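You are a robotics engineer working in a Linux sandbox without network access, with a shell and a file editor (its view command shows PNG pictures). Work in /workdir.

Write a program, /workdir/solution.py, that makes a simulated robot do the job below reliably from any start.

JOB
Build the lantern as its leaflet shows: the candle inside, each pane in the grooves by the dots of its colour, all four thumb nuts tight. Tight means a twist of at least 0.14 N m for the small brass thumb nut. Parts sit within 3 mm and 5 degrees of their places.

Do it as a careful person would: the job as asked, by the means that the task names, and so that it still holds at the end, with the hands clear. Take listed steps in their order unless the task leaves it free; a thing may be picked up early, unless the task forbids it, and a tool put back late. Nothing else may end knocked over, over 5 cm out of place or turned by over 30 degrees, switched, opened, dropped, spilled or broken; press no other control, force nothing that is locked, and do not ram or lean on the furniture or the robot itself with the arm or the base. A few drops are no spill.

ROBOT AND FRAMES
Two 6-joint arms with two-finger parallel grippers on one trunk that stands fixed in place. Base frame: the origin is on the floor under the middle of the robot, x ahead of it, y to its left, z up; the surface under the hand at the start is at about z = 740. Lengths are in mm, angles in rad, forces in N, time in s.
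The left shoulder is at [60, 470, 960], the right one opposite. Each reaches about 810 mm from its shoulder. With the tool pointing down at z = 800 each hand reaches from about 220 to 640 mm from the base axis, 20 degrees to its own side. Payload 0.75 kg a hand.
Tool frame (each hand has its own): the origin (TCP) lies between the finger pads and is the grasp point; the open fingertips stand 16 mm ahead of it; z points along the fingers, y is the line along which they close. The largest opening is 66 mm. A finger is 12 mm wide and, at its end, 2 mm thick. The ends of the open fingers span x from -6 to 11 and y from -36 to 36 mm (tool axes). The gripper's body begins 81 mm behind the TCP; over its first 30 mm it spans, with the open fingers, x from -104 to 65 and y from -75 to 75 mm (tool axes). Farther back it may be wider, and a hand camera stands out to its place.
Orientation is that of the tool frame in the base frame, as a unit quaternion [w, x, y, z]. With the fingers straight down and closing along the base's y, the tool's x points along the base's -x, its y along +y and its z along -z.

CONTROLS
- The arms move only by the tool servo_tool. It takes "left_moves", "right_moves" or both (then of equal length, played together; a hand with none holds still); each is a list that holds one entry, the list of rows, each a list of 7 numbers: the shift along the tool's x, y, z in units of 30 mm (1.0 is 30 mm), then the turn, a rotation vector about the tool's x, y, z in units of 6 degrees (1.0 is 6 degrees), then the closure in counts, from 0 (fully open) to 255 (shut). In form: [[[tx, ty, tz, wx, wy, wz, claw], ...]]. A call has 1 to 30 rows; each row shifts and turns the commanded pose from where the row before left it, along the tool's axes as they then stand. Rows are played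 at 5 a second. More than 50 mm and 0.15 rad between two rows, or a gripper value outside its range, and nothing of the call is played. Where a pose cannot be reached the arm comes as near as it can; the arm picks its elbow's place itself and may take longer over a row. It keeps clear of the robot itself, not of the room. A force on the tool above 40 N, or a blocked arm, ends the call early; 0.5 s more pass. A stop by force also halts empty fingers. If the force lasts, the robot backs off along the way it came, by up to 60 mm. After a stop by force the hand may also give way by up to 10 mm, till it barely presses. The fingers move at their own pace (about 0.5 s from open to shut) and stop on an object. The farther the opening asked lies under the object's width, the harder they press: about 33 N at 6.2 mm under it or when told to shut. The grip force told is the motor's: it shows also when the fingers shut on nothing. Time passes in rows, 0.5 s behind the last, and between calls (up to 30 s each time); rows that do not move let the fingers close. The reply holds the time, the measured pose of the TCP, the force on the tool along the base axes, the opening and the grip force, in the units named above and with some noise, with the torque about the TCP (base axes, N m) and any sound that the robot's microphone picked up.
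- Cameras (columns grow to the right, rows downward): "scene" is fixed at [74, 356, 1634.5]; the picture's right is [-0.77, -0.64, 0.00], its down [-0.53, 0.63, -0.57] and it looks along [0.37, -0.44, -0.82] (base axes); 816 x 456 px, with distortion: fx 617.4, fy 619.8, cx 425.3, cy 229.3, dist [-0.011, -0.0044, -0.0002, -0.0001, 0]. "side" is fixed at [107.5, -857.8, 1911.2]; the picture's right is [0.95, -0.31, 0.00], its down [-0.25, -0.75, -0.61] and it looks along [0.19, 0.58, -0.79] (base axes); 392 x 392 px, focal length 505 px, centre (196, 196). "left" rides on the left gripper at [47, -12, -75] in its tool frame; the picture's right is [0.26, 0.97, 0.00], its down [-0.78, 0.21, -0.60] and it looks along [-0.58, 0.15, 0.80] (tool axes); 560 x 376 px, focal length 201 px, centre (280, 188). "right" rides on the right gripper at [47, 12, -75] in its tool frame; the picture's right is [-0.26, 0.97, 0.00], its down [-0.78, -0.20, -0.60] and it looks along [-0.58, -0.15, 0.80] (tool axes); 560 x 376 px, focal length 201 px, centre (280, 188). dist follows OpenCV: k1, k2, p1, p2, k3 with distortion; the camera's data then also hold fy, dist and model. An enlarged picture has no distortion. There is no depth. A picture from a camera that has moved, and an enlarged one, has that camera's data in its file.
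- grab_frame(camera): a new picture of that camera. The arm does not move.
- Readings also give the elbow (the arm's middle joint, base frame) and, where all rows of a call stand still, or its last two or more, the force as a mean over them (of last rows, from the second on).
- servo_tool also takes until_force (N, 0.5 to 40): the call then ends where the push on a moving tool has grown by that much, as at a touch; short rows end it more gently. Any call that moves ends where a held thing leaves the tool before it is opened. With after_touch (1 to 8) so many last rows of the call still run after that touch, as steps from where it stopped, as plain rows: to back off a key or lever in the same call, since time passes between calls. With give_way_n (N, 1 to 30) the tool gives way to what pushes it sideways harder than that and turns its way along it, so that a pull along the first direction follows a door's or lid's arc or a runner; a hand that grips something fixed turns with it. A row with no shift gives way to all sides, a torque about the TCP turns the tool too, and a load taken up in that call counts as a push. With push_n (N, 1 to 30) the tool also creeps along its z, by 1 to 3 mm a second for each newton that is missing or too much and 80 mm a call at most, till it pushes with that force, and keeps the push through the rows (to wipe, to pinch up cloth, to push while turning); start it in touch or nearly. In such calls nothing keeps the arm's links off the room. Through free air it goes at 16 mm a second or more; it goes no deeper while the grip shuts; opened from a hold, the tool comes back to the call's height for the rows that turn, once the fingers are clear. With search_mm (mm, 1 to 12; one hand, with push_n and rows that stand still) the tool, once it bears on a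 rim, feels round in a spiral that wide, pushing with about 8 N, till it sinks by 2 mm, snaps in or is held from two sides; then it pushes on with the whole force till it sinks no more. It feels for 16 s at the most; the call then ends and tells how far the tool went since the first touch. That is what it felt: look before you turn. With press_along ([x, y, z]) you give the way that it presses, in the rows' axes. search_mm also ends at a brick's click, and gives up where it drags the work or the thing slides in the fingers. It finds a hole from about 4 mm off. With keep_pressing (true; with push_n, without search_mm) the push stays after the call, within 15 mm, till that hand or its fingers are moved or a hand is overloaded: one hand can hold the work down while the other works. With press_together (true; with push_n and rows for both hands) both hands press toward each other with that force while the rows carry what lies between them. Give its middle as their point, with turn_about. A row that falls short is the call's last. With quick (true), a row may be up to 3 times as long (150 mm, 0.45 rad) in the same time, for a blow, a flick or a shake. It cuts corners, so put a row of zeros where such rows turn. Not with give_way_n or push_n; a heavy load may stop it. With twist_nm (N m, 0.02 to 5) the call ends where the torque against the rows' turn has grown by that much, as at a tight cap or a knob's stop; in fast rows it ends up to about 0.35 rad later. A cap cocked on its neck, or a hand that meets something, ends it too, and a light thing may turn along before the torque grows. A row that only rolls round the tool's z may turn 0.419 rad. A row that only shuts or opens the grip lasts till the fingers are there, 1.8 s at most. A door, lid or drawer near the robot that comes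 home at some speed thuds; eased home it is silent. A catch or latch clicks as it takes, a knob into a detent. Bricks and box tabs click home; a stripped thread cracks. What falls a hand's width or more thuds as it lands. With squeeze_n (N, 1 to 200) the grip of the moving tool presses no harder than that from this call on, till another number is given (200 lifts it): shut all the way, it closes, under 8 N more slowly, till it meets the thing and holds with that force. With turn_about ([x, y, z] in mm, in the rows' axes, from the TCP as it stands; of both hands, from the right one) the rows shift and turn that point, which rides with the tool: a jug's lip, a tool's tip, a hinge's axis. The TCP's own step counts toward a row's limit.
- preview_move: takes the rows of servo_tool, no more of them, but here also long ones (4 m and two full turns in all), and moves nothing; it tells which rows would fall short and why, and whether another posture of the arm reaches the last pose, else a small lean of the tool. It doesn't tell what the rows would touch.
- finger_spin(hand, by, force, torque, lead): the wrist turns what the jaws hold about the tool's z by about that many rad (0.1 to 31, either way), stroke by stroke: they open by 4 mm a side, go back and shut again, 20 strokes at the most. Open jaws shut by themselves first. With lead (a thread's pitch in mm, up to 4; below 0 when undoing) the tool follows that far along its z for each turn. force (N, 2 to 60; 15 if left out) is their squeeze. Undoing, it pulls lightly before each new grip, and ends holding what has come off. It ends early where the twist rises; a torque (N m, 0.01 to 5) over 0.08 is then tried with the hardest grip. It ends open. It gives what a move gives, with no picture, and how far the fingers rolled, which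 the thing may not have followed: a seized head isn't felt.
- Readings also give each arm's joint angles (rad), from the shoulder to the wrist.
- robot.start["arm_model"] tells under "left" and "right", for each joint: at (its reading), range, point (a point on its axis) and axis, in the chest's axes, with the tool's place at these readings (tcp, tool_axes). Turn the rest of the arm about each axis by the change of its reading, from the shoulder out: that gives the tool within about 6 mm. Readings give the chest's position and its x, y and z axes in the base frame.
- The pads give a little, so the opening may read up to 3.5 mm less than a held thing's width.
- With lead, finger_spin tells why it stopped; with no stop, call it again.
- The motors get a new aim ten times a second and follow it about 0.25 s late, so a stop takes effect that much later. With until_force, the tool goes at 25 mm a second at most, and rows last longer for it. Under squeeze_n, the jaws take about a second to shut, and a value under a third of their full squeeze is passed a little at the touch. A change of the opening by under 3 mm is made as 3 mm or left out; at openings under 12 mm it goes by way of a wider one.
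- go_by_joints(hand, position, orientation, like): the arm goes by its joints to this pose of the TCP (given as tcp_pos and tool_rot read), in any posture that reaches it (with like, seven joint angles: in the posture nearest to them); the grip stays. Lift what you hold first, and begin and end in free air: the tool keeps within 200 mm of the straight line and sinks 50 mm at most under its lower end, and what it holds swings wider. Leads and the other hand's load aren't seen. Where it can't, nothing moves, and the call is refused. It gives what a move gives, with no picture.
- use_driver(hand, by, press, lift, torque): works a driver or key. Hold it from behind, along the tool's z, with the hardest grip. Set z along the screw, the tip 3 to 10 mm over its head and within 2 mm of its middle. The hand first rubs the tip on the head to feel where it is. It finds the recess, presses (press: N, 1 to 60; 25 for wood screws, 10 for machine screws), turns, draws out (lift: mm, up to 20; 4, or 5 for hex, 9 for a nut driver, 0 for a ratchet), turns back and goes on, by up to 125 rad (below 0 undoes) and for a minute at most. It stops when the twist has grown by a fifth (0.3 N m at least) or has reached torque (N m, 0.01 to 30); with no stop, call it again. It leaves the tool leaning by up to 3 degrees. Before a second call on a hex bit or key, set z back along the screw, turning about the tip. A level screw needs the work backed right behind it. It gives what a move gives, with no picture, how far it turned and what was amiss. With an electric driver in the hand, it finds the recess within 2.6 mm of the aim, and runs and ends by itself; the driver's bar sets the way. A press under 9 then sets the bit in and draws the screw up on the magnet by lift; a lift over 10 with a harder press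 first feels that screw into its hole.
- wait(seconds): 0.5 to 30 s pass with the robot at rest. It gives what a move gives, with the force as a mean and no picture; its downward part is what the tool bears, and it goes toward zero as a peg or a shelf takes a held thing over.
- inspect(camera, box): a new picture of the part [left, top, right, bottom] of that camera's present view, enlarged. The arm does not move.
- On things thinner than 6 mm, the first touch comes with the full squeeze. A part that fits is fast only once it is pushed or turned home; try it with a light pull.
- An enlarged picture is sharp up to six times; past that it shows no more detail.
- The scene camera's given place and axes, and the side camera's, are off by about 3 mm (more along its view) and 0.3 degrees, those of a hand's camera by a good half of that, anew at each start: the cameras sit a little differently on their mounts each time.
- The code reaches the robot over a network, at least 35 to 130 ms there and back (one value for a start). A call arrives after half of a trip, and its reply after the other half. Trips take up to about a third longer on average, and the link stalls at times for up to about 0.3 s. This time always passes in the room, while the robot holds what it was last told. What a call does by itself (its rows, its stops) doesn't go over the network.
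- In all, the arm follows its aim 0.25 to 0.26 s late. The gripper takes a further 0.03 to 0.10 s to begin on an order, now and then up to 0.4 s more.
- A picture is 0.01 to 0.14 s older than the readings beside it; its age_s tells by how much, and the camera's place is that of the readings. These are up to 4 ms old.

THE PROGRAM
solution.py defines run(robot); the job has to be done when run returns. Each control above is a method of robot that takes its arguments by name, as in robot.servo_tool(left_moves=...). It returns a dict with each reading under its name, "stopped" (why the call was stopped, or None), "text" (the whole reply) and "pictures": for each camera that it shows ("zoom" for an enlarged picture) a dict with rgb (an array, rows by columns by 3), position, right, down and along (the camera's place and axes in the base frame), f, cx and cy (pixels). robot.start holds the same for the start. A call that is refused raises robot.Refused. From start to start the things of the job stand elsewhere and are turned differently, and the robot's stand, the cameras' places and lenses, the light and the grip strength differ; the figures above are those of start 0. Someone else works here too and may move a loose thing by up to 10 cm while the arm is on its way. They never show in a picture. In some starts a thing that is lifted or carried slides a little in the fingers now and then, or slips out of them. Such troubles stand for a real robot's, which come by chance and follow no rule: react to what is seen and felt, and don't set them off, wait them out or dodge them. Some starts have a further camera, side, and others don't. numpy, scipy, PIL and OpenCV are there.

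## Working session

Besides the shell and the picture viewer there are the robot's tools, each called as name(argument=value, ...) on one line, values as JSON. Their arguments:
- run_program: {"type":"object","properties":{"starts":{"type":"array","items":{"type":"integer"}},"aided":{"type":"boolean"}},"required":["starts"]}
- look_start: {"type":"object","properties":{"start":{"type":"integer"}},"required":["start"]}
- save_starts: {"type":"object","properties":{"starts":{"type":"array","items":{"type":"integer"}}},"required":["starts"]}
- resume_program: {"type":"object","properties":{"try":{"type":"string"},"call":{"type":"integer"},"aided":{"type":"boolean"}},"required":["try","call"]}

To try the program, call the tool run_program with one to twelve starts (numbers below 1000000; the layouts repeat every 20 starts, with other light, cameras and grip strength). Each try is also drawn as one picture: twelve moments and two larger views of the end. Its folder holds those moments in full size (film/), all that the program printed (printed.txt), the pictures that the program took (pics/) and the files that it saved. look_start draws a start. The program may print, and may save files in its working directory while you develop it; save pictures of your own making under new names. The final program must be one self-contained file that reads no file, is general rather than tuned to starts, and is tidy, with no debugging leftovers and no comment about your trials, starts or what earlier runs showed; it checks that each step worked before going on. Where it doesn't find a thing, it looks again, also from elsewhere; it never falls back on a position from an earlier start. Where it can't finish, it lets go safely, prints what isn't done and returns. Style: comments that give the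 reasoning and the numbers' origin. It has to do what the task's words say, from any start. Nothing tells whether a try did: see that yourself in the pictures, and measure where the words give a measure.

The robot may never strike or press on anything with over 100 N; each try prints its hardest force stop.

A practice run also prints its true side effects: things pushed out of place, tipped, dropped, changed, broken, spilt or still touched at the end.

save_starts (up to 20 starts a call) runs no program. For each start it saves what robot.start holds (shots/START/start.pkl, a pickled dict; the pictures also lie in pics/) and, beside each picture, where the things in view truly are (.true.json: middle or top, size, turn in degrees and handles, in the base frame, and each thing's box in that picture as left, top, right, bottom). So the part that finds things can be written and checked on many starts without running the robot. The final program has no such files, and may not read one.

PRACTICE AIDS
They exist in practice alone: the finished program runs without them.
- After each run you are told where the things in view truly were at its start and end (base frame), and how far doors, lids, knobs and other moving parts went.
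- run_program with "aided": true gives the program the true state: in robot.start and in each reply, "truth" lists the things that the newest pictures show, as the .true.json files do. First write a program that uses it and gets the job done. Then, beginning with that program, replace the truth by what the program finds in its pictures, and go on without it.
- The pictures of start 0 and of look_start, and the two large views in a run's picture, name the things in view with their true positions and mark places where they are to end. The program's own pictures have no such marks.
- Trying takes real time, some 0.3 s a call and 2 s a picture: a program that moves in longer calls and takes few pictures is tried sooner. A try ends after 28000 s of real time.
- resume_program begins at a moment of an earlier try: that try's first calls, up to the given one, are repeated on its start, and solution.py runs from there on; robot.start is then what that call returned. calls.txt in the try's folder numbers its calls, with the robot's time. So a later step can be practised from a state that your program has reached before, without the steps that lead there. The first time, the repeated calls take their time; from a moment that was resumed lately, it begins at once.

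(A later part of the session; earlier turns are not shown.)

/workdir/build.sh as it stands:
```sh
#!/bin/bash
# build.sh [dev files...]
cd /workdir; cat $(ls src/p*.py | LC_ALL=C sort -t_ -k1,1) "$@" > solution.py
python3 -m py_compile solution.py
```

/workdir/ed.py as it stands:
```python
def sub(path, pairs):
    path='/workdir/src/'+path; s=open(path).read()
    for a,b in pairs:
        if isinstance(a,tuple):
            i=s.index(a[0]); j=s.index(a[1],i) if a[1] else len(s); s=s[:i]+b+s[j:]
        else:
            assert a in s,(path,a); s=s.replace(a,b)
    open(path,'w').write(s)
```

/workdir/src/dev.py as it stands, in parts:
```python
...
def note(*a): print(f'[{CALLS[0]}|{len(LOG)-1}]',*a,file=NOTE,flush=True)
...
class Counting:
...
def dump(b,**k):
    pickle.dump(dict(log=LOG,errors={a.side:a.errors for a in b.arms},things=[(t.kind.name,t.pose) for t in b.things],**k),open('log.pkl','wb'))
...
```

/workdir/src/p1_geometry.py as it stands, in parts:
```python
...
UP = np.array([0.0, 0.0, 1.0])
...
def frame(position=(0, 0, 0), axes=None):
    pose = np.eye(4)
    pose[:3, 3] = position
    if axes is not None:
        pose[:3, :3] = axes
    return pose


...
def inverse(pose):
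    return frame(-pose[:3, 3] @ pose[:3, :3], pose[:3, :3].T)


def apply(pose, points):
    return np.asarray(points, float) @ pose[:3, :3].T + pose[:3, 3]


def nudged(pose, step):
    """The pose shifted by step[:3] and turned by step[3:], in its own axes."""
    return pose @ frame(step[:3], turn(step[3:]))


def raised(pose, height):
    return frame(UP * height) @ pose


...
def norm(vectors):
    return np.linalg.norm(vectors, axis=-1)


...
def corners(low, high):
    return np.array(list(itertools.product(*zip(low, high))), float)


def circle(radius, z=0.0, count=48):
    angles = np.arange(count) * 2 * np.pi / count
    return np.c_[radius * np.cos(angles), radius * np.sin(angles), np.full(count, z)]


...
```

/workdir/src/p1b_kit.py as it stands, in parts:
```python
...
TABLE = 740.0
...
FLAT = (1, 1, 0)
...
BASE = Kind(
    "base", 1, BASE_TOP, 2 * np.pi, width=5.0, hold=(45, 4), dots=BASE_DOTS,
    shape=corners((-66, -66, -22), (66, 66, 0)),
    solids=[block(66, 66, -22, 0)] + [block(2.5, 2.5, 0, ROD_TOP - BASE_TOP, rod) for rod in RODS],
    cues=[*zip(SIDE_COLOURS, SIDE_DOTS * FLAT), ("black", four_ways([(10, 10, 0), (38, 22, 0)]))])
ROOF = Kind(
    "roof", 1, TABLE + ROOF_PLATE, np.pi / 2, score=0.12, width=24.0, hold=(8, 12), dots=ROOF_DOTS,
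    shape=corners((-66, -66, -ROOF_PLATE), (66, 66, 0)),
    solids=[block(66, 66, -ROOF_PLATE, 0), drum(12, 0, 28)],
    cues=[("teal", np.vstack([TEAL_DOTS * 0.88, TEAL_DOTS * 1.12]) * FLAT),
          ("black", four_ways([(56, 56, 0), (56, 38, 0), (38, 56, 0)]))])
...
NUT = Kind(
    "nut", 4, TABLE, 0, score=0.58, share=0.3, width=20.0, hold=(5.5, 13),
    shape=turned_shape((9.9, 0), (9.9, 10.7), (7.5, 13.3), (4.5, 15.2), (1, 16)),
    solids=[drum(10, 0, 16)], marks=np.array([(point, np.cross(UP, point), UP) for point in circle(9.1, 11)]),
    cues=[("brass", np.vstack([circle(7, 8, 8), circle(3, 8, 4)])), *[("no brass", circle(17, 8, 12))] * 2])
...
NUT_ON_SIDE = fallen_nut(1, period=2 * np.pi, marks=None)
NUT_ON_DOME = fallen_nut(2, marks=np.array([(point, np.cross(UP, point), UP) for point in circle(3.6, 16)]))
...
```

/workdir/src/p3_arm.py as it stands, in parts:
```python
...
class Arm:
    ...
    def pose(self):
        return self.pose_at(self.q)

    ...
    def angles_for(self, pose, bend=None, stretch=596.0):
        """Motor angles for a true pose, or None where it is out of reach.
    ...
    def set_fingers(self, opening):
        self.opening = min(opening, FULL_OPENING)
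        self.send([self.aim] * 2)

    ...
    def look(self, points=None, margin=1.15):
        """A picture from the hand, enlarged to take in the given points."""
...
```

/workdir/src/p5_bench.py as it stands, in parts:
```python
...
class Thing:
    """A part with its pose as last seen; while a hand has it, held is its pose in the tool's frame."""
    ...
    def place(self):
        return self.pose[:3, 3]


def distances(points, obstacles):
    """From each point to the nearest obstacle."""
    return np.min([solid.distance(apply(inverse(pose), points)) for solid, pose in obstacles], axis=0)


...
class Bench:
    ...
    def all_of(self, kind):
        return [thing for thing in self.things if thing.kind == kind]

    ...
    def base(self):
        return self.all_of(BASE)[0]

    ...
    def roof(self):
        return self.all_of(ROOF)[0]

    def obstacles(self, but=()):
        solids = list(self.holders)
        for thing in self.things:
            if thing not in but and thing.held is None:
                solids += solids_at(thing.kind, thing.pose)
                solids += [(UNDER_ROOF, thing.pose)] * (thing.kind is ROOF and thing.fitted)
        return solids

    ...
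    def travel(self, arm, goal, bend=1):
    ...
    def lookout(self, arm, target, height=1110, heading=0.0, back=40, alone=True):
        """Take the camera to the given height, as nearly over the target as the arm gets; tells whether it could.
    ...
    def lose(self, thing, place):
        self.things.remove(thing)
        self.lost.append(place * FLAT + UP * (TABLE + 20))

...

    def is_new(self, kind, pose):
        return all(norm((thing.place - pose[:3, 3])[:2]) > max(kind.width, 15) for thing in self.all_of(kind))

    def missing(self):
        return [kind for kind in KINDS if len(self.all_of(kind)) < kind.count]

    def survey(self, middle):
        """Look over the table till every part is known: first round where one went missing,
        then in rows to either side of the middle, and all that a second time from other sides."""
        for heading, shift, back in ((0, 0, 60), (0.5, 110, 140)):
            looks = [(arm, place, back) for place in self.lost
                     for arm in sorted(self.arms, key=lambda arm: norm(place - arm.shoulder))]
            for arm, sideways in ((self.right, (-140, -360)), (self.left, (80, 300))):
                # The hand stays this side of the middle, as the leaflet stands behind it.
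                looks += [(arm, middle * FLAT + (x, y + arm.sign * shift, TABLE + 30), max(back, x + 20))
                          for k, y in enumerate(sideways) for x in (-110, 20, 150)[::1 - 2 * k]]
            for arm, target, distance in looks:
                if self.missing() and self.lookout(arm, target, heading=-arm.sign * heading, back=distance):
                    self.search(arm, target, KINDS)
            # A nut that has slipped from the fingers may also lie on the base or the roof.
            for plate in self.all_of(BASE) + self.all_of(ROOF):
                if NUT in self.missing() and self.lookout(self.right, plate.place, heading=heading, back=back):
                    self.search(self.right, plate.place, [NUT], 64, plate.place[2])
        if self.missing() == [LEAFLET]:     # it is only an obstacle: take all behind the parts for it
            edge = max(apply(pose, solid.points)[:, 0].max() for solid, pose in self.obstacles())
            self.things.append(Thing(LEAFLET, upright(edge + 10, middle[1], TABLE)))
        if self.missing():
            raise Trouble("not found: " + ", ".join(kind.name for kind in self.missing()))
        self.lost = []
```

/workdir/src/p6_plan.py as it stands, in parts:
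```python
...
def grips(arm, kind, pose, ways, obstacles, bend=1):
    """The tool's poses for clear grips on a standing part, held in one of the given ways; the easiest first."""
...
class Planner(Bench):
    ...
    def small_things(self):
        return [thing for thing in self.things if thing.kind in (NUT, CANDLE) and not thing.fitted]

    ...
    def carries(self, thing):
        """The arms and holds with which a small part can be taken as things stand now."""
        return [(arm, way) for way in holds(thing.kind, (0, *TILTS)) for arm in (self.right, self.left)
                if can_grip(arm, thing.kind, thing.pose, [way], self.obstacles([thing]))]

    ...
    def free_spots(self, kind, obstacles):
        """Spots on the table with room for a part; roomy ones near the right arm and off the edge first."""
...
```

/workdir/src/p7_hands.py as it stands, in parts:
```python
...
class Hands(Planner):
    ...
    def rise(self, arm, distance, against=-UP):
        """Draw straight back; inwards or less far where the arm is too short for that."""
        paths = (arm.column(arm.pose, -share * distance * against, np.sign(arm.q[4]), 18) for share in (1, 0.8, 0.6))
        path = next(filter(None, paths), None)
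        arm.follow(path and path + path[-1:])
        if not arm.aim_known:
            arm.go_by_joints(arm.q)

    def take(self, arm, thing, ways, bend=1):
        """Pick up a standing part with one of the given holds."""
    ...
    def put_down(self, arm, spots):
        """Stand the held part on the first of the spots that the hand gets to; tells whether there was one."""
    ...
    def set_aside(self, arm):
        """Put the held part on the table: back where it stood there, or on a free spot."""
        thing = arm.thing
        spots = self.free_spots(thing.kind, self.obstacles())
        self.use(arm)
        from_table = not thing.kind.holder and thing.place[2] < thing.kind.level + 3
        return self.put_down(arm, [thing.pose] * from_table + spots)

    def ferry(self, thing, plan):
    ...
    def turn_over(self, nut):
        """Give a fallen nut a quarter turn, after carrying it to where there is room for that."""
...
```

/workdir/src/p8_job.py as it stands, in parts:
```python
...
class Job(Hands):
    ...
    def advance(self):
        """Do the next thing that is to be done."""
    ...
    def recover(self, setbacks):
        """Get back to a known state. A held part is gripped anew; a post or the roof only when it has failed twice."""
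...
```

```bash
cd /workdir && cat src/p1b_kit.py src/p6_plan.py && grep -n "def identify_nut" -A28 src/p2_view.py
```

```text
# ----------------------------------------------------------------------------
# The kit, as measured in enlarged pictures
# ----------------------------------------------------------------------------

TABLE = 740.0
BASE_TOP = TABLE + 22
ROD_TOP = TABLE + 144
RODS = np.array([(47, 47, 0), (-47, 47, 0), (-47, -47, 0), (47, -47, 0)], float)
SIDE_COLOURS = ("yellow", "blue", "green", "red")   # at the base's +x, +y, -x and -y
POST_LENGTH, PANE_HEIGHT, ROOF_PLATE = 108.0, 103.0, 10.0
POCKET = 4.0            # depth of those for the posts and the candle
POST_TOP = BASE_TOP - POCKET + POST_LENGTH
ROOF_TOP = POST_TOP + ROOF_PLATE
NUT_START = 4.0         # a nut meets its thread this far over the roof, six turns from its seat
PITCH = 0.7
TIGHT = 0.14            # N m, from the job


def four_ways(points):
    """The points, and the same turned by one, two and three right angles."""
    return np.vstack([np.asarray(points, float) @ about_z(k * np.pi / 2).T for k in range(4)])


def border_dots():
    """125 gold dots, evenly spread along a square of 126 mm with 3 mm corners."""
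    straight, dots = 120, []
    quarter = straight + 1.5 * np.pi
    for k in range(125):
        side, way = divmod(k * 4 * quarter / 125, quarter)
        arc = max(way - straight, 0) / 3
        spot = (60 + 3 * np.cos(arc), min(way, straight) - 60 + 3 * np.sin(arc), 1.2)
        dots.append(about_z(side * np.pi / 2) @ spot)
    return dots


# A dot is (x, y, radius). SIDE_DOTS has the eight coloured ones of each side of the base.
SIDE_DOTS = four_ways([(35, 0, 5.2)] + [(55.5, 9.5 * k, 5 - 0.65 * abs(k))
                                        for k in range(-3, 4)]).reshape(4, 8, 3)
BASE_DOTS = np.vstack([circle(25.5, 1.5, 28), *SIDE_DOTS, border_dots()])
# The roof's teal dots count by their orange cores, as they are ringed with small dots.
TEAL_DOTS = circle(38.15, 3.2, 16)[1::2]
ROOF_DOTS = np.vstack([TEAL_DOTS, circle(36.3, 2.2, 8), circle(41.6, 3.0, 8), circle(47.05, 2.1, 8)])
FLAT = (1, 1, 0)


def post_marks():
    """Edges inside a post's outline, as (point, direction, normal of the face it is on)."""
    marks = [((9, y, z), UP, (1, 0, 0)) for y in (-1.85, 1.85) for z in np.linspace(8, 100, 16)]
    marks += [(point, np.cross(UP, point), UP) for point in circle(2.9, POST_LENGTH - 1.3, 24)[:6]]
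    return four_ways(np.reshape(marks, (-1, 3))).reshape(-1, 3, 3)


def block(x, y, bottom, top, at=(0, 0, 0)):
    """A box of the given half widths."""
    return Solid(corners((-x, -y, bottom), (x, y, top)) + at)


def drum(radius, bottom, top):
    return Solid(np.vstack([circle(radius * 1.04, z, 12) for z in (bottom, top)]))


@dataclass(eq=False)
class Kind:
    """A kind of part. It is measured by its painted dots if it has them, else by its outline."""
    name: str
    count: int
    level: float            # height of its frame's origin as it is laid out
    period: float           # the turn after which it looks the same; 0 if it is round
    shape: np.ndarray       # points whose hull is its outline
    solids: list            # what the hands keep clear of
    cues: list              # colours, each with points of the part that show it
    score: float = 0.22     # least score of its cues, and least share of its outline that must show:
    share: float = 0.5      # each lies between what true parts and chance patterns reach
    width: float = 0.0      # where it is gripped
    hold: tuple = (0, 0)    # the height of the gripped point, and how far ahead of the TCP that lies
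    holder: Solid = None    # the piece of holder that it stands in
    dots: np.ndarray = None
    marks: np.ndarray = None
    fallen: int = 0         # by how many quarter turns it lies over

    def __eq__(self, other):
        """A nut counts as a nut however it lies."""
        return isinstance(other, Kind) and self.name == other.name

    def __hash__(self):
        return hash(self.name)


def pane_kind(colour):
    return Kind(
        f"{colour} pane", 1, TABLE + 6, np.pi, width=3.0, hold=(93, 0),
        shape=np.vstack([corners((-41, -1.5, 2.5), (41, 1.5, 100.5)),
                         corners((-39.5, -1.2, 0), (39.5, 1.2, PANE_HEIGHT))]),
        solids=[block(41, 1.5, 0, PANE_HEIGHT)], holder=block(50, 25, -6, 20),
        cues=[(colour, [(x, 0, 100) for x in range(-38, 39, 19)]),
              (colour, [(x, 0, z) for x in (-37, 37) for z in (50, 70, 88)]),
              ("no " + colour, [(x, 0, 110) for x in range(-44, 45, 22)] + [(-47, 0, 100), (47, 0, 100)])])


PANES = {colour: pane_kind(colour) for colour in SIDE_COLOURS}
# The frames of the base and the roof lie in their painted faces, all others at the part's foot.
BASE = Kind(
    "base", 1, BASE_TOP, 2 * np.pi, width=5.0, hold=(45, 4), dots=BASE_DOTS,
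    shape=corners((-66, -66, -22), (66, 66, 0)),
    solids=[block(66, 66, -22, 0)] + [block(2.5, 2.5, 0, ROD_TOP - BASE_TOP, rod) for rod in RODS],
    cues=[*zip(SIDE_COLOURS, SIDE_DOTS * FLAT), ("black", four_ways([(10, 10, 0), (38, 22, 0)]))])
ROOF = Kind(
    "roof", 1, TABLE + ROOF_PLATE, np.pi / 2, score=0.12, width=24.0, hold=(8, 12), dots=ROOF_DOTS,
    shape=corners((-66, -66, -ROOF_PLATE), (66, 66, 0)),
    solids=[block(66, 66, -ROOF_PLATE, 0), drum(12, 0, 28)],
    cues=[("teal", np.vstack([TEAL_DOTS * 0.88, TEAL_DOTS * 1.12]) * FLAT),
          ("black", four_ways([(56, 56, 0), (56, 38, 0), (38, 56, 0)]))])
POST = Kind(
    "post", 4, TABLE + 6, np.pi / 2, share=0.6, width=18.0, hold=(78, 0), marks=post_marks(),
    shape=np.vstack([corners((-9, -9, 2.5), (9, 9, 105.5)), corners((-8.3, -8.3, 0), (8.3, 8.3, POST_LENGTH))]),
    solids=[block(9, 9, 0, POST_LENGTH)], holder=block(33, 33, -6, 20),
    cues=[("brown", four_ways([(6, 6, 106)])), ("brown", four_ways([(6, 6, 26), (6, 6, 66)])),
          ("no brown", four_ways([(15, 9, 112), (15, -9, 112)])), ("no brown", four_ways([(17, 12, 21), (17, -12, 21)]))])
NUT = Kind(
    "nut", 4, TABLE, 0, score=0.58, share=0.3, width=20.0, hold=(5.5, 13),
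    shape=turned_shape((9.9, 0), (9.9, 10.7), (7.5, 13.3), (4.5, 15.2), (1, 16)),
    solids=[drum(10, 0, 16)], marks=np.array([(point, np.cross(UP, point), UP) for point in circle(9.1, 11)]),
    cues=[("brass", np.vstack([circle(7, 8, 8), circle(3, 8, 4)])), *[("no brass", circle(17, 8, 12))] * 2])
CANDLE = Kind(
    "candle", 1, TABLE, 0, score=0.55, share=0.38, width=38.0, hold=(13, 12),
    shape=turned_shape((19, 0), (19, 23.3), (18.3, 24)),
    solids=[drum(19, 0, 23), block(4, 4, 23, 42)],
    cues=[("white", circle(15, 22, 12)), *[("no white", circle(31, 14, 12))] * 2])
# Of the leaflet only the foot's line is looked for. The sheet leans back by over 25 degrees.
LEAFLET = Kind(
    "leaflet", 1, TABLE, 2 * np.pi, score=0.55, shape=None,
    solids=[Solid(np.vstack([corners((0, -350, 0), (200, 350, 0)), corners((130, -350, 280), (200, 350, 280))]))],
    cues=[("white", [(2, y, 5) for y in range(-120, 121, 20)]),
          ("no white", [(-5, y, 0) for y in range(-120, 121, 20)]),
          ("white", [(x, y, 2.5 * x) for x in (15, 30) for y in (-100, 0, 100)])])
KINDS = [ROOF, *PANES.values(), POST, CANDLE, NUT, LEAFLET]     # what is looked for beside the base
# Other kits have a larger thumb nut that looks alike.
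LARGE_NUT = replace(NUT, name="large nut", shape=NUT.shape * 1.22, marks=None)


def fallen_nut(quarters, **changes):
    """A nut that has tipped towards +x. Either way the middle of its knurl is then about 10 mm up."""
    pose = frame(UP * 10.2, turn((0, quarters * np.pi / 2, 0))) @ frame(-UP * NUT.hold[0])
    return replace(NUT, fallen=quarters, shape=apply(pose, NUT.shape), hold=(10.2, 11), **changes)


NUT_ON_SIDE = fallen_nut(1, period=2 * np.pi, marks=None)
NUT_ON_DOME = fallen_nut(2, marks=np.array([(point, np.cross(UP, point), UP) for point in circle(3.6, 16)]))


# ----------------------------------------------------------------------------
# The gripper, in the tool's frame, as seen by the other hand's camera
# ----------------------------------------------------------------------------

FINGER = Solid(np.vstack([corners((-6, 0, 16), (9, 2, 16)), corners((-29, 3, -45), (29, 29, -45)),
                          corners((-22, 3, -73), (22, 29, -73))]))
PALM = [Solid(corners(low, high)) for low, high in (
    ((-25, -78, -97), (25, 78, -73)),       # rail
    ((20, -26, -93), (66, 26, -70)),        # camera
    ((-120, -32, -140), (30, 32, -96)),     # motor and rear bracket
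    ((-45, -45, -240), (45, 45, -140)))]    # wrist
HAND_POINTS = np.vstack([solid.points for solid in PALM] + [FINGER.points + (0, 26, 0), FINGER.points - (0, 55, 0)])
# The plate that the arms stand on, and their feet, as preview_move reports them.
TRUNK = [block(180, 650, 700, 836), block(167, 110, 836, 900, (0, 470, 0)), block(167, 110, 836, 900, (0, -470, 0))]
MIRRORED = np.diag([1.0, -1, 1, 1])


def fingers_at(tool, opening):
    return [(FINGER, tool @ side @ frame((0, opening / 2, 0))) for side in (np.eye(4), MIRRORED)]


# ----------------------------------------------------------------------------
# Planning: grips, free spots, and where the lantern is built
# ----------------------------------------------------------------------------

FINGER_ROOM = 7.0       # beside a part, for each open finger
TILTS = (0.2, -0.2, 0.4, -0.4, 0.6, -0.6)
# Tilted this far at the table, with the camera or the rear bracket underneath, the gripper is 12 mm clear of it.
STEEPEST = (0.85, -0.7)
# The nuts are turned, and all parts are set in, with the fingers straight down. With a post
# held over a rod the wrist is 210 mm above the shoulder, which leaves this much reach.
WORK_REACH = 556.0
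PARTING = 85.0          # how far a hand draws back after a hand-over, to be clear of the other one
PANE_SIDE = (-33, 74)   # where the left hand grips a pane: by a side edge, clear of the holder and of the right hand
BASE_RIM = four_ways(np.linspace((66, -66, -17), (66, 66, -17), 18))


def backed(tool, distance):
    return tool @ frame(-UP * distance)


def hover_distance(kind):
    """How far back from its grip the fingertips clear a part by 20 mm."""
    top = max(solid.points[:, 2].max() for solid in kind.solids)
    return top - kind.hold[0] - kind.hold[1] + 16 + 20


def holds(kind, tilts, at=None):
    """Ways to hold a part, as the tool's poses in its frame.

    The tool tilts only about the line on which the fingers close, so the pads stay upright.
    at is another point to grip: how far off the middle, the way the fingers point, and how high.
    """
    lead, height = at or (0, kind.hold[0])
    tools = [backed(frame((lead * np.sign(tilt), 0, height), tool_axes(heading, tilt)), kind.hold[1])
             for tilt in tilts for heading in ((0, np.pi) if kind is NUT_ON_SIDE else (0,))]
    # A tilted fingertip comes down on its corner.
    return [raised(tool, max(TABLE + 2.2 - kind.level - lowest(fingers_at(tool, 0)), 0)) for tool in tools]


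def grips(arm, kind, pose, ways, obstacles, bend=1):
    """The tool's poses for clear grips on a standing part, held in one of the given ways; the easiest first."""
    hover, tight = hover_distance(kind), []
    headings = yaw_of(pose) + np.arange(0, 6.2, kind.period if kind.period and kind is not ROOF else np.pi / 8)
    obstacles = [(solid, at) for solid, at in obstacles if at[2, 3] + solid.top > pose[2, 3] + 1]  # not what it stands on
    for way in ways:
        found = []
        for heading in headings:
            tool = upright(*pose[:3, 3], heading) @ way
            q = arm.angles_for(tool, bend, 594)
            if q is not None and bend * q[4] > 0.4 and is_smooth([q, arm.angles_for(backed(tool, hover), bend, 602)]):
                found.append((0.3 * abs(q[5]) + abs(q[3]), tool))
        for _, tool in sorted(found, key=lambda option: option[0]):
            gap = clearance([part for back in (0, hover / 2, hover)
                             for part in gripper_at(backed(tool, back), kind.width + 2 * FINGER_ROOM)], obstacles)
            if gap > 9:
                yield tool
            elif gap > 3.5:
                tight.append((gap, tool))
    for _, tool in sorted(tight, key=lambda option: -option[0]):
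        yield tool


def can_grip(*arguments):
    return next(grips(*arguments), None) is not None


def towed(pose, rod, step):
    """The base after one of its rods is pulled a short way.

    It swings in behind the rod like a trailer; its friction acts about 75 mm from its middle.
    """
    lever = pose[:3, :3] @ rod
    yaw = yaw_of(pose) + (lever[0] * step[1] - lever[1] * step[0]) / (lever @ lever + 75 ** 2)
    return upright(*(pose[:3, 3] + lever + step - about_z(yaw) @ rod), yaw)


class Planner(Bench):
    table = None

    def find_table(self):
        """The leaflet stands square on the table, so the rectangle round the things is table, but for its ends."""
        square = self.all_of(LEAFLET)[0].pose
        points = np.vstack([apply(inverse(square) @ pose, solid.points)
                            for solid, pose in self.obstacles(self.all_of(LEAFLET))])
        return [(Solid(corners(points.min(axis=0) + (0, 20, -99), points.max(axis=0) - (0, 20, 0))), square)]

    def farthest_rod(self, pose):
        return norm((apply(pose, RODS) - self.right.shoulder)[:, :2]).max()

    def small_things(self):
        return [thing for thing in self.things if thing.kind in (NUT, CANDLE) and not thing.fitted]

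    def tows_from(self, start, stuck, steps=None):
        """Pulls that end on a good stand, or after so many steps of 10 mm: [(cost, rod, the base's poses)].

        On a good stand the right hand reaches all rods, and there is room for
        the gripper's rail at the small parts that are stuck in narrow places.
        Short pulls are best, and such as keep on the table, clear of the roof and the holders.
        """
        def good(pose):
            return (self.farthest_rod(pose) < WORK_REACH - 8
                    and all(norm(apply(pose, BASE_RIM) - thing.place).min() > 90 for thing in stuck))

        movable = [thing for thing in self.small_things() if thing not in stuck]
        fixed, plans = self.obstacles([self.base, *movable]) + [(TRUNK[0], np.eye(4))], []
        ways = bearing(self.right.shoulder - start[:3, 3]) + np.radians(np.arange(-80, 61, 10))
        for rod, way, curve in itertools.product(RODS, ways, [0] if steps else [0, -0.05, 0.05]):
            if unit(start[:3, :3] @ rod) @ about_z(way)[:, 0] < 0.3:
                continue
            poses = [start]
            while len(poses) <= (steps or 27) and (len(poses) < 3 or not good(poses[-1])):
                poses.append(towed(poses[-1], rod, 10 * about_z(way + curve * len(poses))[:, 0]))
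            if steps or good(poses[-1]):
                rim = np.vstack([apply(pose, BASE_RIM) for pose in poses[2:]])
                gap, overhang = distances(rim, fixed).min(), distances(rim, self.table).max()
                in_way = sum(norm(rim - thing.place).min() < 32 for thing in movable)
                cost = 10 * len(poses) + 25 * in_way + 10 * max(22 - gap, 0) + 8 * max(overhang, 0)
                # With a corner 45 mm over the edge, the base's weight still bears the push on that rod.
                plans += [(cost + 200 * abs(curve), rod, poses)] * int(gap > 3 and overhang < 45)
        return sorted(plans, key=lambda plan: plan[0])

    def tow_grip(self, rod, poses):
        """The right tool's poses for a pull, or None. The rod is held low, so that the base doesn't tip."""
        height, ahead = BASE.hold
        points = [apply(pose, rod + UP * height) for pose in poses]
        obstacles, options = self.obstacles([self.base]), []
        for tilt, swerve in itertools.product((0.45, 0.55, 0.7), np.arange(-6, 7) * 0.2):
            axes = tool_axes(bearing(points[0] - points[-1]) + swerve, tilt)
            tools = [backed(frame(point, axes), ahead) for point in points]
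            # The arm gives about 6 mm under the pull, so it is sent that much farther.
            tools.append(frame(6 * unit(points[-1] - points[-2])) @ tools[-1])
            stops = [(backed(tools[0], 45), poses[0]), *zip(tools[::3], poses[::3]),
                     (tools[-1], poses[-1]), (backed(tools[-1], 45), poses[-1])]
            if is_smooth([self.right.angles_for(tool, 1) for tool, _ in stops]):
                gap = min(clearance([(solid, tool) for solid in PALM], obstacles + solids_at(BASE, pose))
                          for tool, pose in stops)
                options += [(min(gap, 18) - 5 * abs(swerve), tools)] * int(gap > 5)
        return max(options, key=lambda option: option[0], default=(0, None))[1]

    def plan_tow(self, stuck):
        """One pull, or two where no single one is roomy: [(rod, the base's poses)]; empty if there is no way."""
        def best(plans, count):
            return list(itertools.islice((plan for plan in plans[:40] if self.tow_grip(*plan[1:])), count))

        plans = [(cost, [pull]) for cost, *pull in best(self.tows_from(self.base.pose, stuck), 1)]
        if not plans or plans[0][0] > 450:
            for _, rod, poses in best(self.tows_from(self.base.pose, stuck, steps=5), 10):
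                plans += [(cost + 120, [(rod, poses), pull])
                          for cost, *pull in best(self.tows_from(poses[-1], stuck), 1)]
        return min(plans, key=lambda plan: plan[0], default=(0, []))[1]

    def carries(self, thing):
        """The arms and holds with which a small part can be taken as things stand now."""
        return [(arm, way) for way in holds(thing.kind, (0, *TILTS)) for arm in (self.right, self.left)
                if can_grip(arm, thing.kind, thing.pose, [way], self.obstacles([thing]))]

    @property
    def takers(self):
        """Arms and their tilts from the handiest on: only with the first can a part be set into the lantern."""
        return (self.right, [0]), (self.right, TILTS), (self.left, (0, *TILTS))

    def can_take(self, taker, kind, pose, obstacles):
        arm, tilts = taker
        return can_grip(arm, kind, pose, holds(kind, tilts), obstacles)

    def obstacles_by_then(self, thing, stand, spare):
        """What will stand round a small part when its turn comes, with the base on the given stand; None means now.

        The lantern walks a little under the work, so its size may be taken with some mm to spare.
        """
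        if stand is None:
            return self.obstacles([thing])
        if thing.kind is CANDLE:
            return self.obstacles([thing, self.base]) + solids_at(BASE, stand)
        gone = [other for other in self.things if other is thing or other.kind not in (NUT, LEAFLET)]
        return self.obstacles(gone) + [(block(66 + spare, 66 + spare, -22, 142), stand)]

    def handiness(self, thing, stand=None, spare=0):
        """How many of the takers will fail at a small part."""
        obstacles = self.obstacles_by_then(thing, stand, spare)
        works = (self.can_take(taker, thing.kind, thing.pose, obstacles) for taker in self.takers)
        return next((k for k, does in enumerate(works) if does), 3)

    def free_spots(self, kind, obstacles):
        """Spots on the table with room for a part; roomy ones near the right arm and off the edge first."""
        radius = norm(kind.shape[:, :2]).max()
        grid = np.array([(x, y, TABLE + 5) for x in range(220, 620, 16) for y in range(-620, 300, 16)])
        room = distances(grid, obstacles) - radius
        inside = -distances(grid * FLAT + UP * (TABLE - 50), self.table) - radius
        usable = (room > 14) & (inside > 4)
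        cost = norm(grid - self.right.shoulder) - 6 * np.minimum(room, 40) - 8 * np.minimum(inside, 25)
        return [upright(x, y, TABLE if kind.holder else kind.level) for x, y, _ in grid[usable][np.argsort(cost[usable])]]

    def plan_ferry(self, thing, stand=None, keep_free=(), takers=None, spares=(0,)):
        """How to carry a small part to a free spot: (arm, hold, spot), or None.

        The spot is the handiest for the given takers that one carry gets it to, with the first spare that can be had.
        """
        kind, now, carries = thing.kind, self.obstacles([thing]), self.carries(thing)
        for spare in spares:
            later = self.obstacles_by_then(thing, stand, spare)
            spots = self.free_spots(kind, [*now, *keep_free, *later])
            for taker, spot in itertools.product(takers or self.takers, spots):
                if self.can_take(taker, kind, spot, later):
                    for carrier, way in carries:
                        if can_grip(carrier, kind, spot, [way], now):
                            return carrier, way, spot
        return None

    def plan_turn(self, nut):
        """How to turn a fallen nut over: (arm, hold, the tool's pose for letting go), or None.

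        It is taken with the tool tilted one way and put down with the tool tilted the other. By its
        shape it tips from its dome onto its side past 1.2 rad, and from there onto its foot past 0.6.
        """
        obstacles = self.obstacles([nut])
        tilts = (*STEEPEST, 0.7, -0.55) + (0.5, -0.35, 0.3, -0.15) * (nut.kind is NUT_ON_SIDE)
        for tilt, arm in itertools.product(tilts, (self.right, self.left)):
            way = min(holds(nut.kind, [tilt]), key=lambda way: way[0, 2])      # from the dome's side
            if can_grip(arm, nut.kind, nut.pose, [way], obstacles):
                release = holds(NUT_ON_DOME, [STEEPEST[tilt > 0]])
                for spot in self.free_spots(NUT, obstacles):
                    for tool in grips(arm, NUT, spot, release, obstacles):
                        return arm, way, tool
        return None

    def second_hold(self, pane, giver):
        """How the other hand can take a held pane: its tool's hover and grip in the pane's frame."""
        kind, hold, ways = pane.kind, inverse(pane.held), []
        if giver is self.left:
            # The camera's end of the right gripper is the shorter, so that one faces the left gripper.
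            # Where that slants up, the right one comes in along the pane's edge, or leans away as well.
            facing = np.sign(hold[0, 2])
            for lean, shift in ((0, 0), (0, 20), (0.1, 40), (0.22, 40)):
                grip = frame((10 * facing, 0, kind.hold[0]), tool_axes((1 - facing) * np.pi / 2, -lean))
                ways.append((frame((shift * facing, 0, 0)) @ backed(grip, hover_distance(kind)), grip))
        else:
            for end in (0, np.pi):
                grip = upright(0, 0, 0, end) @ holds(kind, [1.36], PANE_SIDE)[0]
                ways.append((backed(grip, hover_distance(kind)), grip))
        giving = gripper_at(hold, kind.width)
        return max(ways, key=lambda way: min(12, *(clearance(gripper_at(tool, 17), giving) for tool in way)))

    def plan_hand_over(self, pane, giver):
        """Where a hand holds a pane out: (its tool's pose, the other tool's hover and grip in the pane's frame).

        It is over the table, as low and as upright as is clear, and well inside the reach of both.
        """
        hover, grip = self.second_hold(pane, giver)
        hold = inverse(pane.held)
        left_hold, *right_holds = (hold, grip, hover) if giver is self.left else (grip, hold, backed(hold, 50))
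        options = []
        for x, y, z in itertools.product(range(280, 480, 30), range(-100, 130, 40), (890, 940, 1000)):
            if distances(np.array([x, y, TABLE - 50]), self.table) > -45:
                continue
            outward = bearing((x, y) - self.right.shoulder[:2])
            for tilt, spin in itertools.product((0, 0.25, 0.5), np.arange(-2.6, 2.7, 0.37)):
                pose = frame((x, y, z), tool_axes(outward, tilt) @ about_z(spin)) @ inverse(right_holds[0])
                q = self.left.angles_for(pose @ left_hold, -1, 575)
                if (q is not None and q[4] < -0.5
                        and is_smooth([q, self.left.angles_for(backed(pose @ left_hold, PARTING + 10), -1)])
                        and is_smooth([self.right.angles_for(pose @ tool, 1, 585) for tool in right_holds])):
                    options.append((z + 100 * tilt + 30 * abs(q[3]), pose))
        obstacles = self.obstacles()
        for _, pose in sorted(options, key=lambda option: option[0]):
            parts = solids_at(pane.kind, pose)
            for tool in (left_hold, backed(left_hold, PARTING), right_holds[0]):
                parts += gripper_at(pose @ tool, 17)
            if lowest(parts) > TABLE + 25 and clearance(parts, obstacles) > 22:
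                return pose @ hold, hover, grip
        raise Trouble("there is no room to hand a pane over")


271:def identify_nut(view, guess, others):
272-    """Which nut a picture from above shows, and how it lies: (kind, pose, share of its outline)."""
273-    pose, share = fit_outline(view, guess, NUT, (3, 3, 0.3, 0, 0, 0), others=others)
274-    large = fit_outline(view, guess, LARGE_NUT, (3, 3, 0.3, 0, 0, 0), others=others)
275-    on_side = max((fit_outline(view, guess @ upright(0, 0, 0, k * np.pi / 3), NUT_ON_SIDE, (3, 3, 0.3, 0, 0, 0.35),
276-                               others=others) for k in range(6)), key=lambda fit: fit[1])
277-    # Being free to turn, that outline fits even a standing nut better by up to 0.15.
278-    if on_side[1] > max(share, large[1]) + 0.22:
279-        return NUT_ON_SIDE, *on_side
280-    if large[1] > share:
281-        return LARGE_NUT, *large
282-    # On its dome a nut has much the same outline, but its hole shows, 0.6 times as bright as the face round it.
283-    hole, face = (ndimage.map_coordinates(view.rgb[..., 1], view.project(apply(
284-        pose, turned_shape(*((radius, 16) for radius in radii)))).T[::-1], order=1) for radii in ((1, 2), (5, 6, 7)))
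285-    return NUT_ON_DOME if np.median(hole) < 0.8 * np.percentile(face, 15) else NUT, pose, share
286-
287-
```

```bash
cd /workdir && cat > t4.py <<'EOF'
from ed import sub
sub('p7_hands.py',[("""        from_table = not thing.kind.holder and thing.place[2] < thing.kind.level + 3
        return self.put_down(arm, [thing.pose] * from_table + spots)
""","""        if not thing.kind.holder and thing.place[2] < thing.kind.level + 3:
            spots.insert(0, thing.pose)
        return self.put_down(arm, spots)
""")])
sub('p5_bench.py',[("""    def is_new(self, kind, pose):
        return all(norm((thing.place - pose[:3, 3])[:2]) > max(kind.width, 15) for thing in self.all_of(kind))
""","""    def is_new(self, kind, pose):
        \"\"\"Whether a find is not known yet, and at the right height for its place: a nut may lie on the base or the roof.\"\"\"
        ground = max((plate.place[2] for plate in self.plates()
                      if abs(apply(inverse(plate.pose), pose[:3, 3])[:2]).max() < 72), default=TABLE)
        return abs(pose[2, 3] - kind.level - (ground - TABLE)) < 1 and all(
            norm((thing.place - pose[:3, 3])[:2]) > max(kind.width, 15) for thing in self.all_of(kind))
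"""),
("""            # A nut that has slipped from the fingers may also lie on the base or the roof.
            for plate in self.all_of(BASE) + self.all_of(ROOF):
""","""            for plate in self.plates():
"""),
("""    def obstacles(self, but=()):
""","""    def plates(self):
        return self.all_of(BASE) + self.all_of(ROOF)

    def obstacles(self, but=()):
""")])
EOF
python3 t4.py; grep -n "\] \* \|) \* (" src/p*.py | cut -c1-170
cat > src/e14.py <<'EOF'
def mess(b):
    n=int(b.base.place[0])
    for k,nut in enumerate(list(b.all_of(NUT))):
        try:
            c=b.carries(nut)
            if not c: continue
            arm,way=c[0]; b.take(arm,nut,[way]); ways=[inverse(nut.held)]
            tool=None
            if k==0:
                for plate in (b.roof,b.base)[::1-2*(n%2)]:
                    spots=[plate.pose@frame(p+UP*6) for p in circle(40 if plate is b.roof else 30,0,8)]
                    tool=next((t for s in spots for t in grips(arm,NUT,s,ways,b.obstacles())),None)
                    if tool is not None: break
            if tool is None:
                spots=[s for s in b.free_spots(NUT,b.obstacles()) if all(norm((s[:3,3]-p)[:2])>70 for p in b.lost) and distances(s[:3,3]*FLAT+UP*(TABLE-50),b.table)<-40]
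                tool=next(t for s in spots for t in grips(arm,NUT,raised(s,(45,45,25,70)[k]),ways,b.obstacles()))
                t2=nudged(tool,(0,0,0,0,(0.7,0.8,-0.7,0.7)[k],0))
                tool=t2 if arm.angles_for(t2,1) is not None else tool
            b.travel(arm,tool); at=(arm.pose@nut.held)[:3,3]
            arm.set_fingers(40); arm.thing=None; b.lose(nut,at); b.rise(arm,30); b.robot.wait(seconds=2); note('DROP',at.round())
        except Exception as e: note('ERR',repr(e)); b.recover(1)
def truths(b): note('TRUTH',[(np.round(t['centre'],1).tolist()) for t in b.robot.truth if 'small brass' in t['name']])
def run(robot):
    b=Job(Counting(robot))
    try:
        b.advance(); b.advance(); mess(b)
        for _ in range(6):
            try:
                while b.missing() or any(t.place[2]>TABLE+3 for t in b.small_things()): b.advance()
                for nut in b.all_of(NUT):
                    TAG[0]='turn'
                    while nut.kind.fallen: b.turn_over(nut); truths(b)
                break
            except Exception as e:
                note('ERR',repr(e),' '.join(x.name for x in traceback.extract_tb(e.__traceback__)))
                if 'not found' in repr(e):
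                    for k in (NUT,NUT_ON_SIDE,NUT_ON_DOME): k.count=len(b.all_of(NUT))
                b.recover(1)
        for nut in b.all_of(NUT):
            try: b.lookout(b.right,nut.place,1030); TAG[0]='end'; b.right.look(nut.place+corners((-20,-20,0),(20,20,20)))
            except Trouble: pass
    finally: dump(b)
EOF
./build.sh src/dev.py src/e14.py
```

```text
src/p1_geometry.py:86:    return np.arctan2(axis @ np.cross(a, b), a @ b - (a @ axis) * (b @ axis))
src/p1b_kit.py:123:    cues=[("brass", np.vstack([circle(7, 8, 8), circle(3, 8, 4)])), *[("no brass", circle(17, 8, 12))] * 2])
src/p1b_kit.py:128:    cues=[("white", circle(15, 22, 12)), *[("no white", circle(31, 14, 12))] * 2])
src/p2_view.py:61:        flat[back[2, 0] * grid + back[2, 1] * grid[:, None] + back[2, 2] < 10] = 0   # behind the lens
src/p2_view.py:194:    points = shape[first[side]] + share[:, None] * (shape[second[side]] - shape[first[side]])
src/p2_view.py:203:    return points[seen], (unit(along)[:, ::-1] * (1, -1))[seen]
src/p2_view.py:254:        across = pixels[:, None] + normals[:, None] * offsets[:, None]
src/p2_view.py:258:        strength = profile.max(axis=1) * (top % 20 > 0)
src/p3_arm.py:96:        swing, fold = turn(self.axes[0] * d[0]), turn(self.axes[2] * d[2])
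src/p3_arm.py:98:        left_over = (swing @ turn(self.axes[1] * d[1]) @ fold).T @ change[:3, :3]
src/p3_arm.py:173:        self.aim = self.aim + np.eye(6)[5] * angle
src/p3_arm.py:174:        return self.play([np.eye(6)[5] * angle / count] * count, **options)
src/p3_arm.py:189:        self.send([aim] * 2)
src/p3_arm.py:221:            lead = self.lag[backwards, range(6)] * self.load(q)
src/p3_arm.py:299:        lead = self.lag[backwards, range(6)] * self.load(self.q)
src/p3_arm.py:309:        self.send([self.aim] * 2)
src/p5_bench.py:79:                solids += [(UNDER_ROOF, thing.pose)] * (thing.kind is ROOF and thing.fitted)
src/p5_bench.py:218:                self.holders += [(thing.kind.holder, thing.pose)] * bool(thing.kind.holder)
src/p5_bench.py:232:                self.things += [Thing(kind, pose)] * (score > kind.score)
src/p6_plan.py:73:    yaw = yaw_of(pose) + (lever[0] * step[1] - lever[1] * step[0]) / (lever @ lever + 75 ** 2)
src/p6_plan.py:119:                plans += [(cost + 200 * abs(curve), rod, poses)] * int(gap > 3 and overhang < 45)
src/p6_plan.py:137:                options += [(min(gap, 18) - 5 * abs(swerve), tools)] * int(gap > 5)
src/p6_plan.py:217:        tilts = (*STEEPEST, 0.7, -0.55) + (0.5, -0.35, 0.3, -0.15) * (nut.kind is NUT_ON_SIDE)
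src/p7_hands.py:18:    square = turn(np.cross(face * np.sign(face[1]), (0, 1, 0)) * (kind is not ROOF))    # its knob is round
src/p7_hands.py:169:        in_line = tool @ frame(apply(inverse(tool), arm.pose[:3, 3]) * (1, 0, 1))
src/p7_hands.py:350:        return np.eye(6)[1] * distance / norm((arm.pose[:3, 3] - arm.shoulder)[:2])
```

```bash
cd /workdir && cat > t4.py <<'EOF'
from ed import sub
sub('p5_bench.py',[("""                self.things += [Thing(kind, pose)] * (score > kind.score)
""","""                if score > kind.score:
                    self.things.append(Thing(kind, pose))
""")])
EOF
python3 t4.py; ./build.sh src/dev.py src/e14.py
```

```text
(no output)
```

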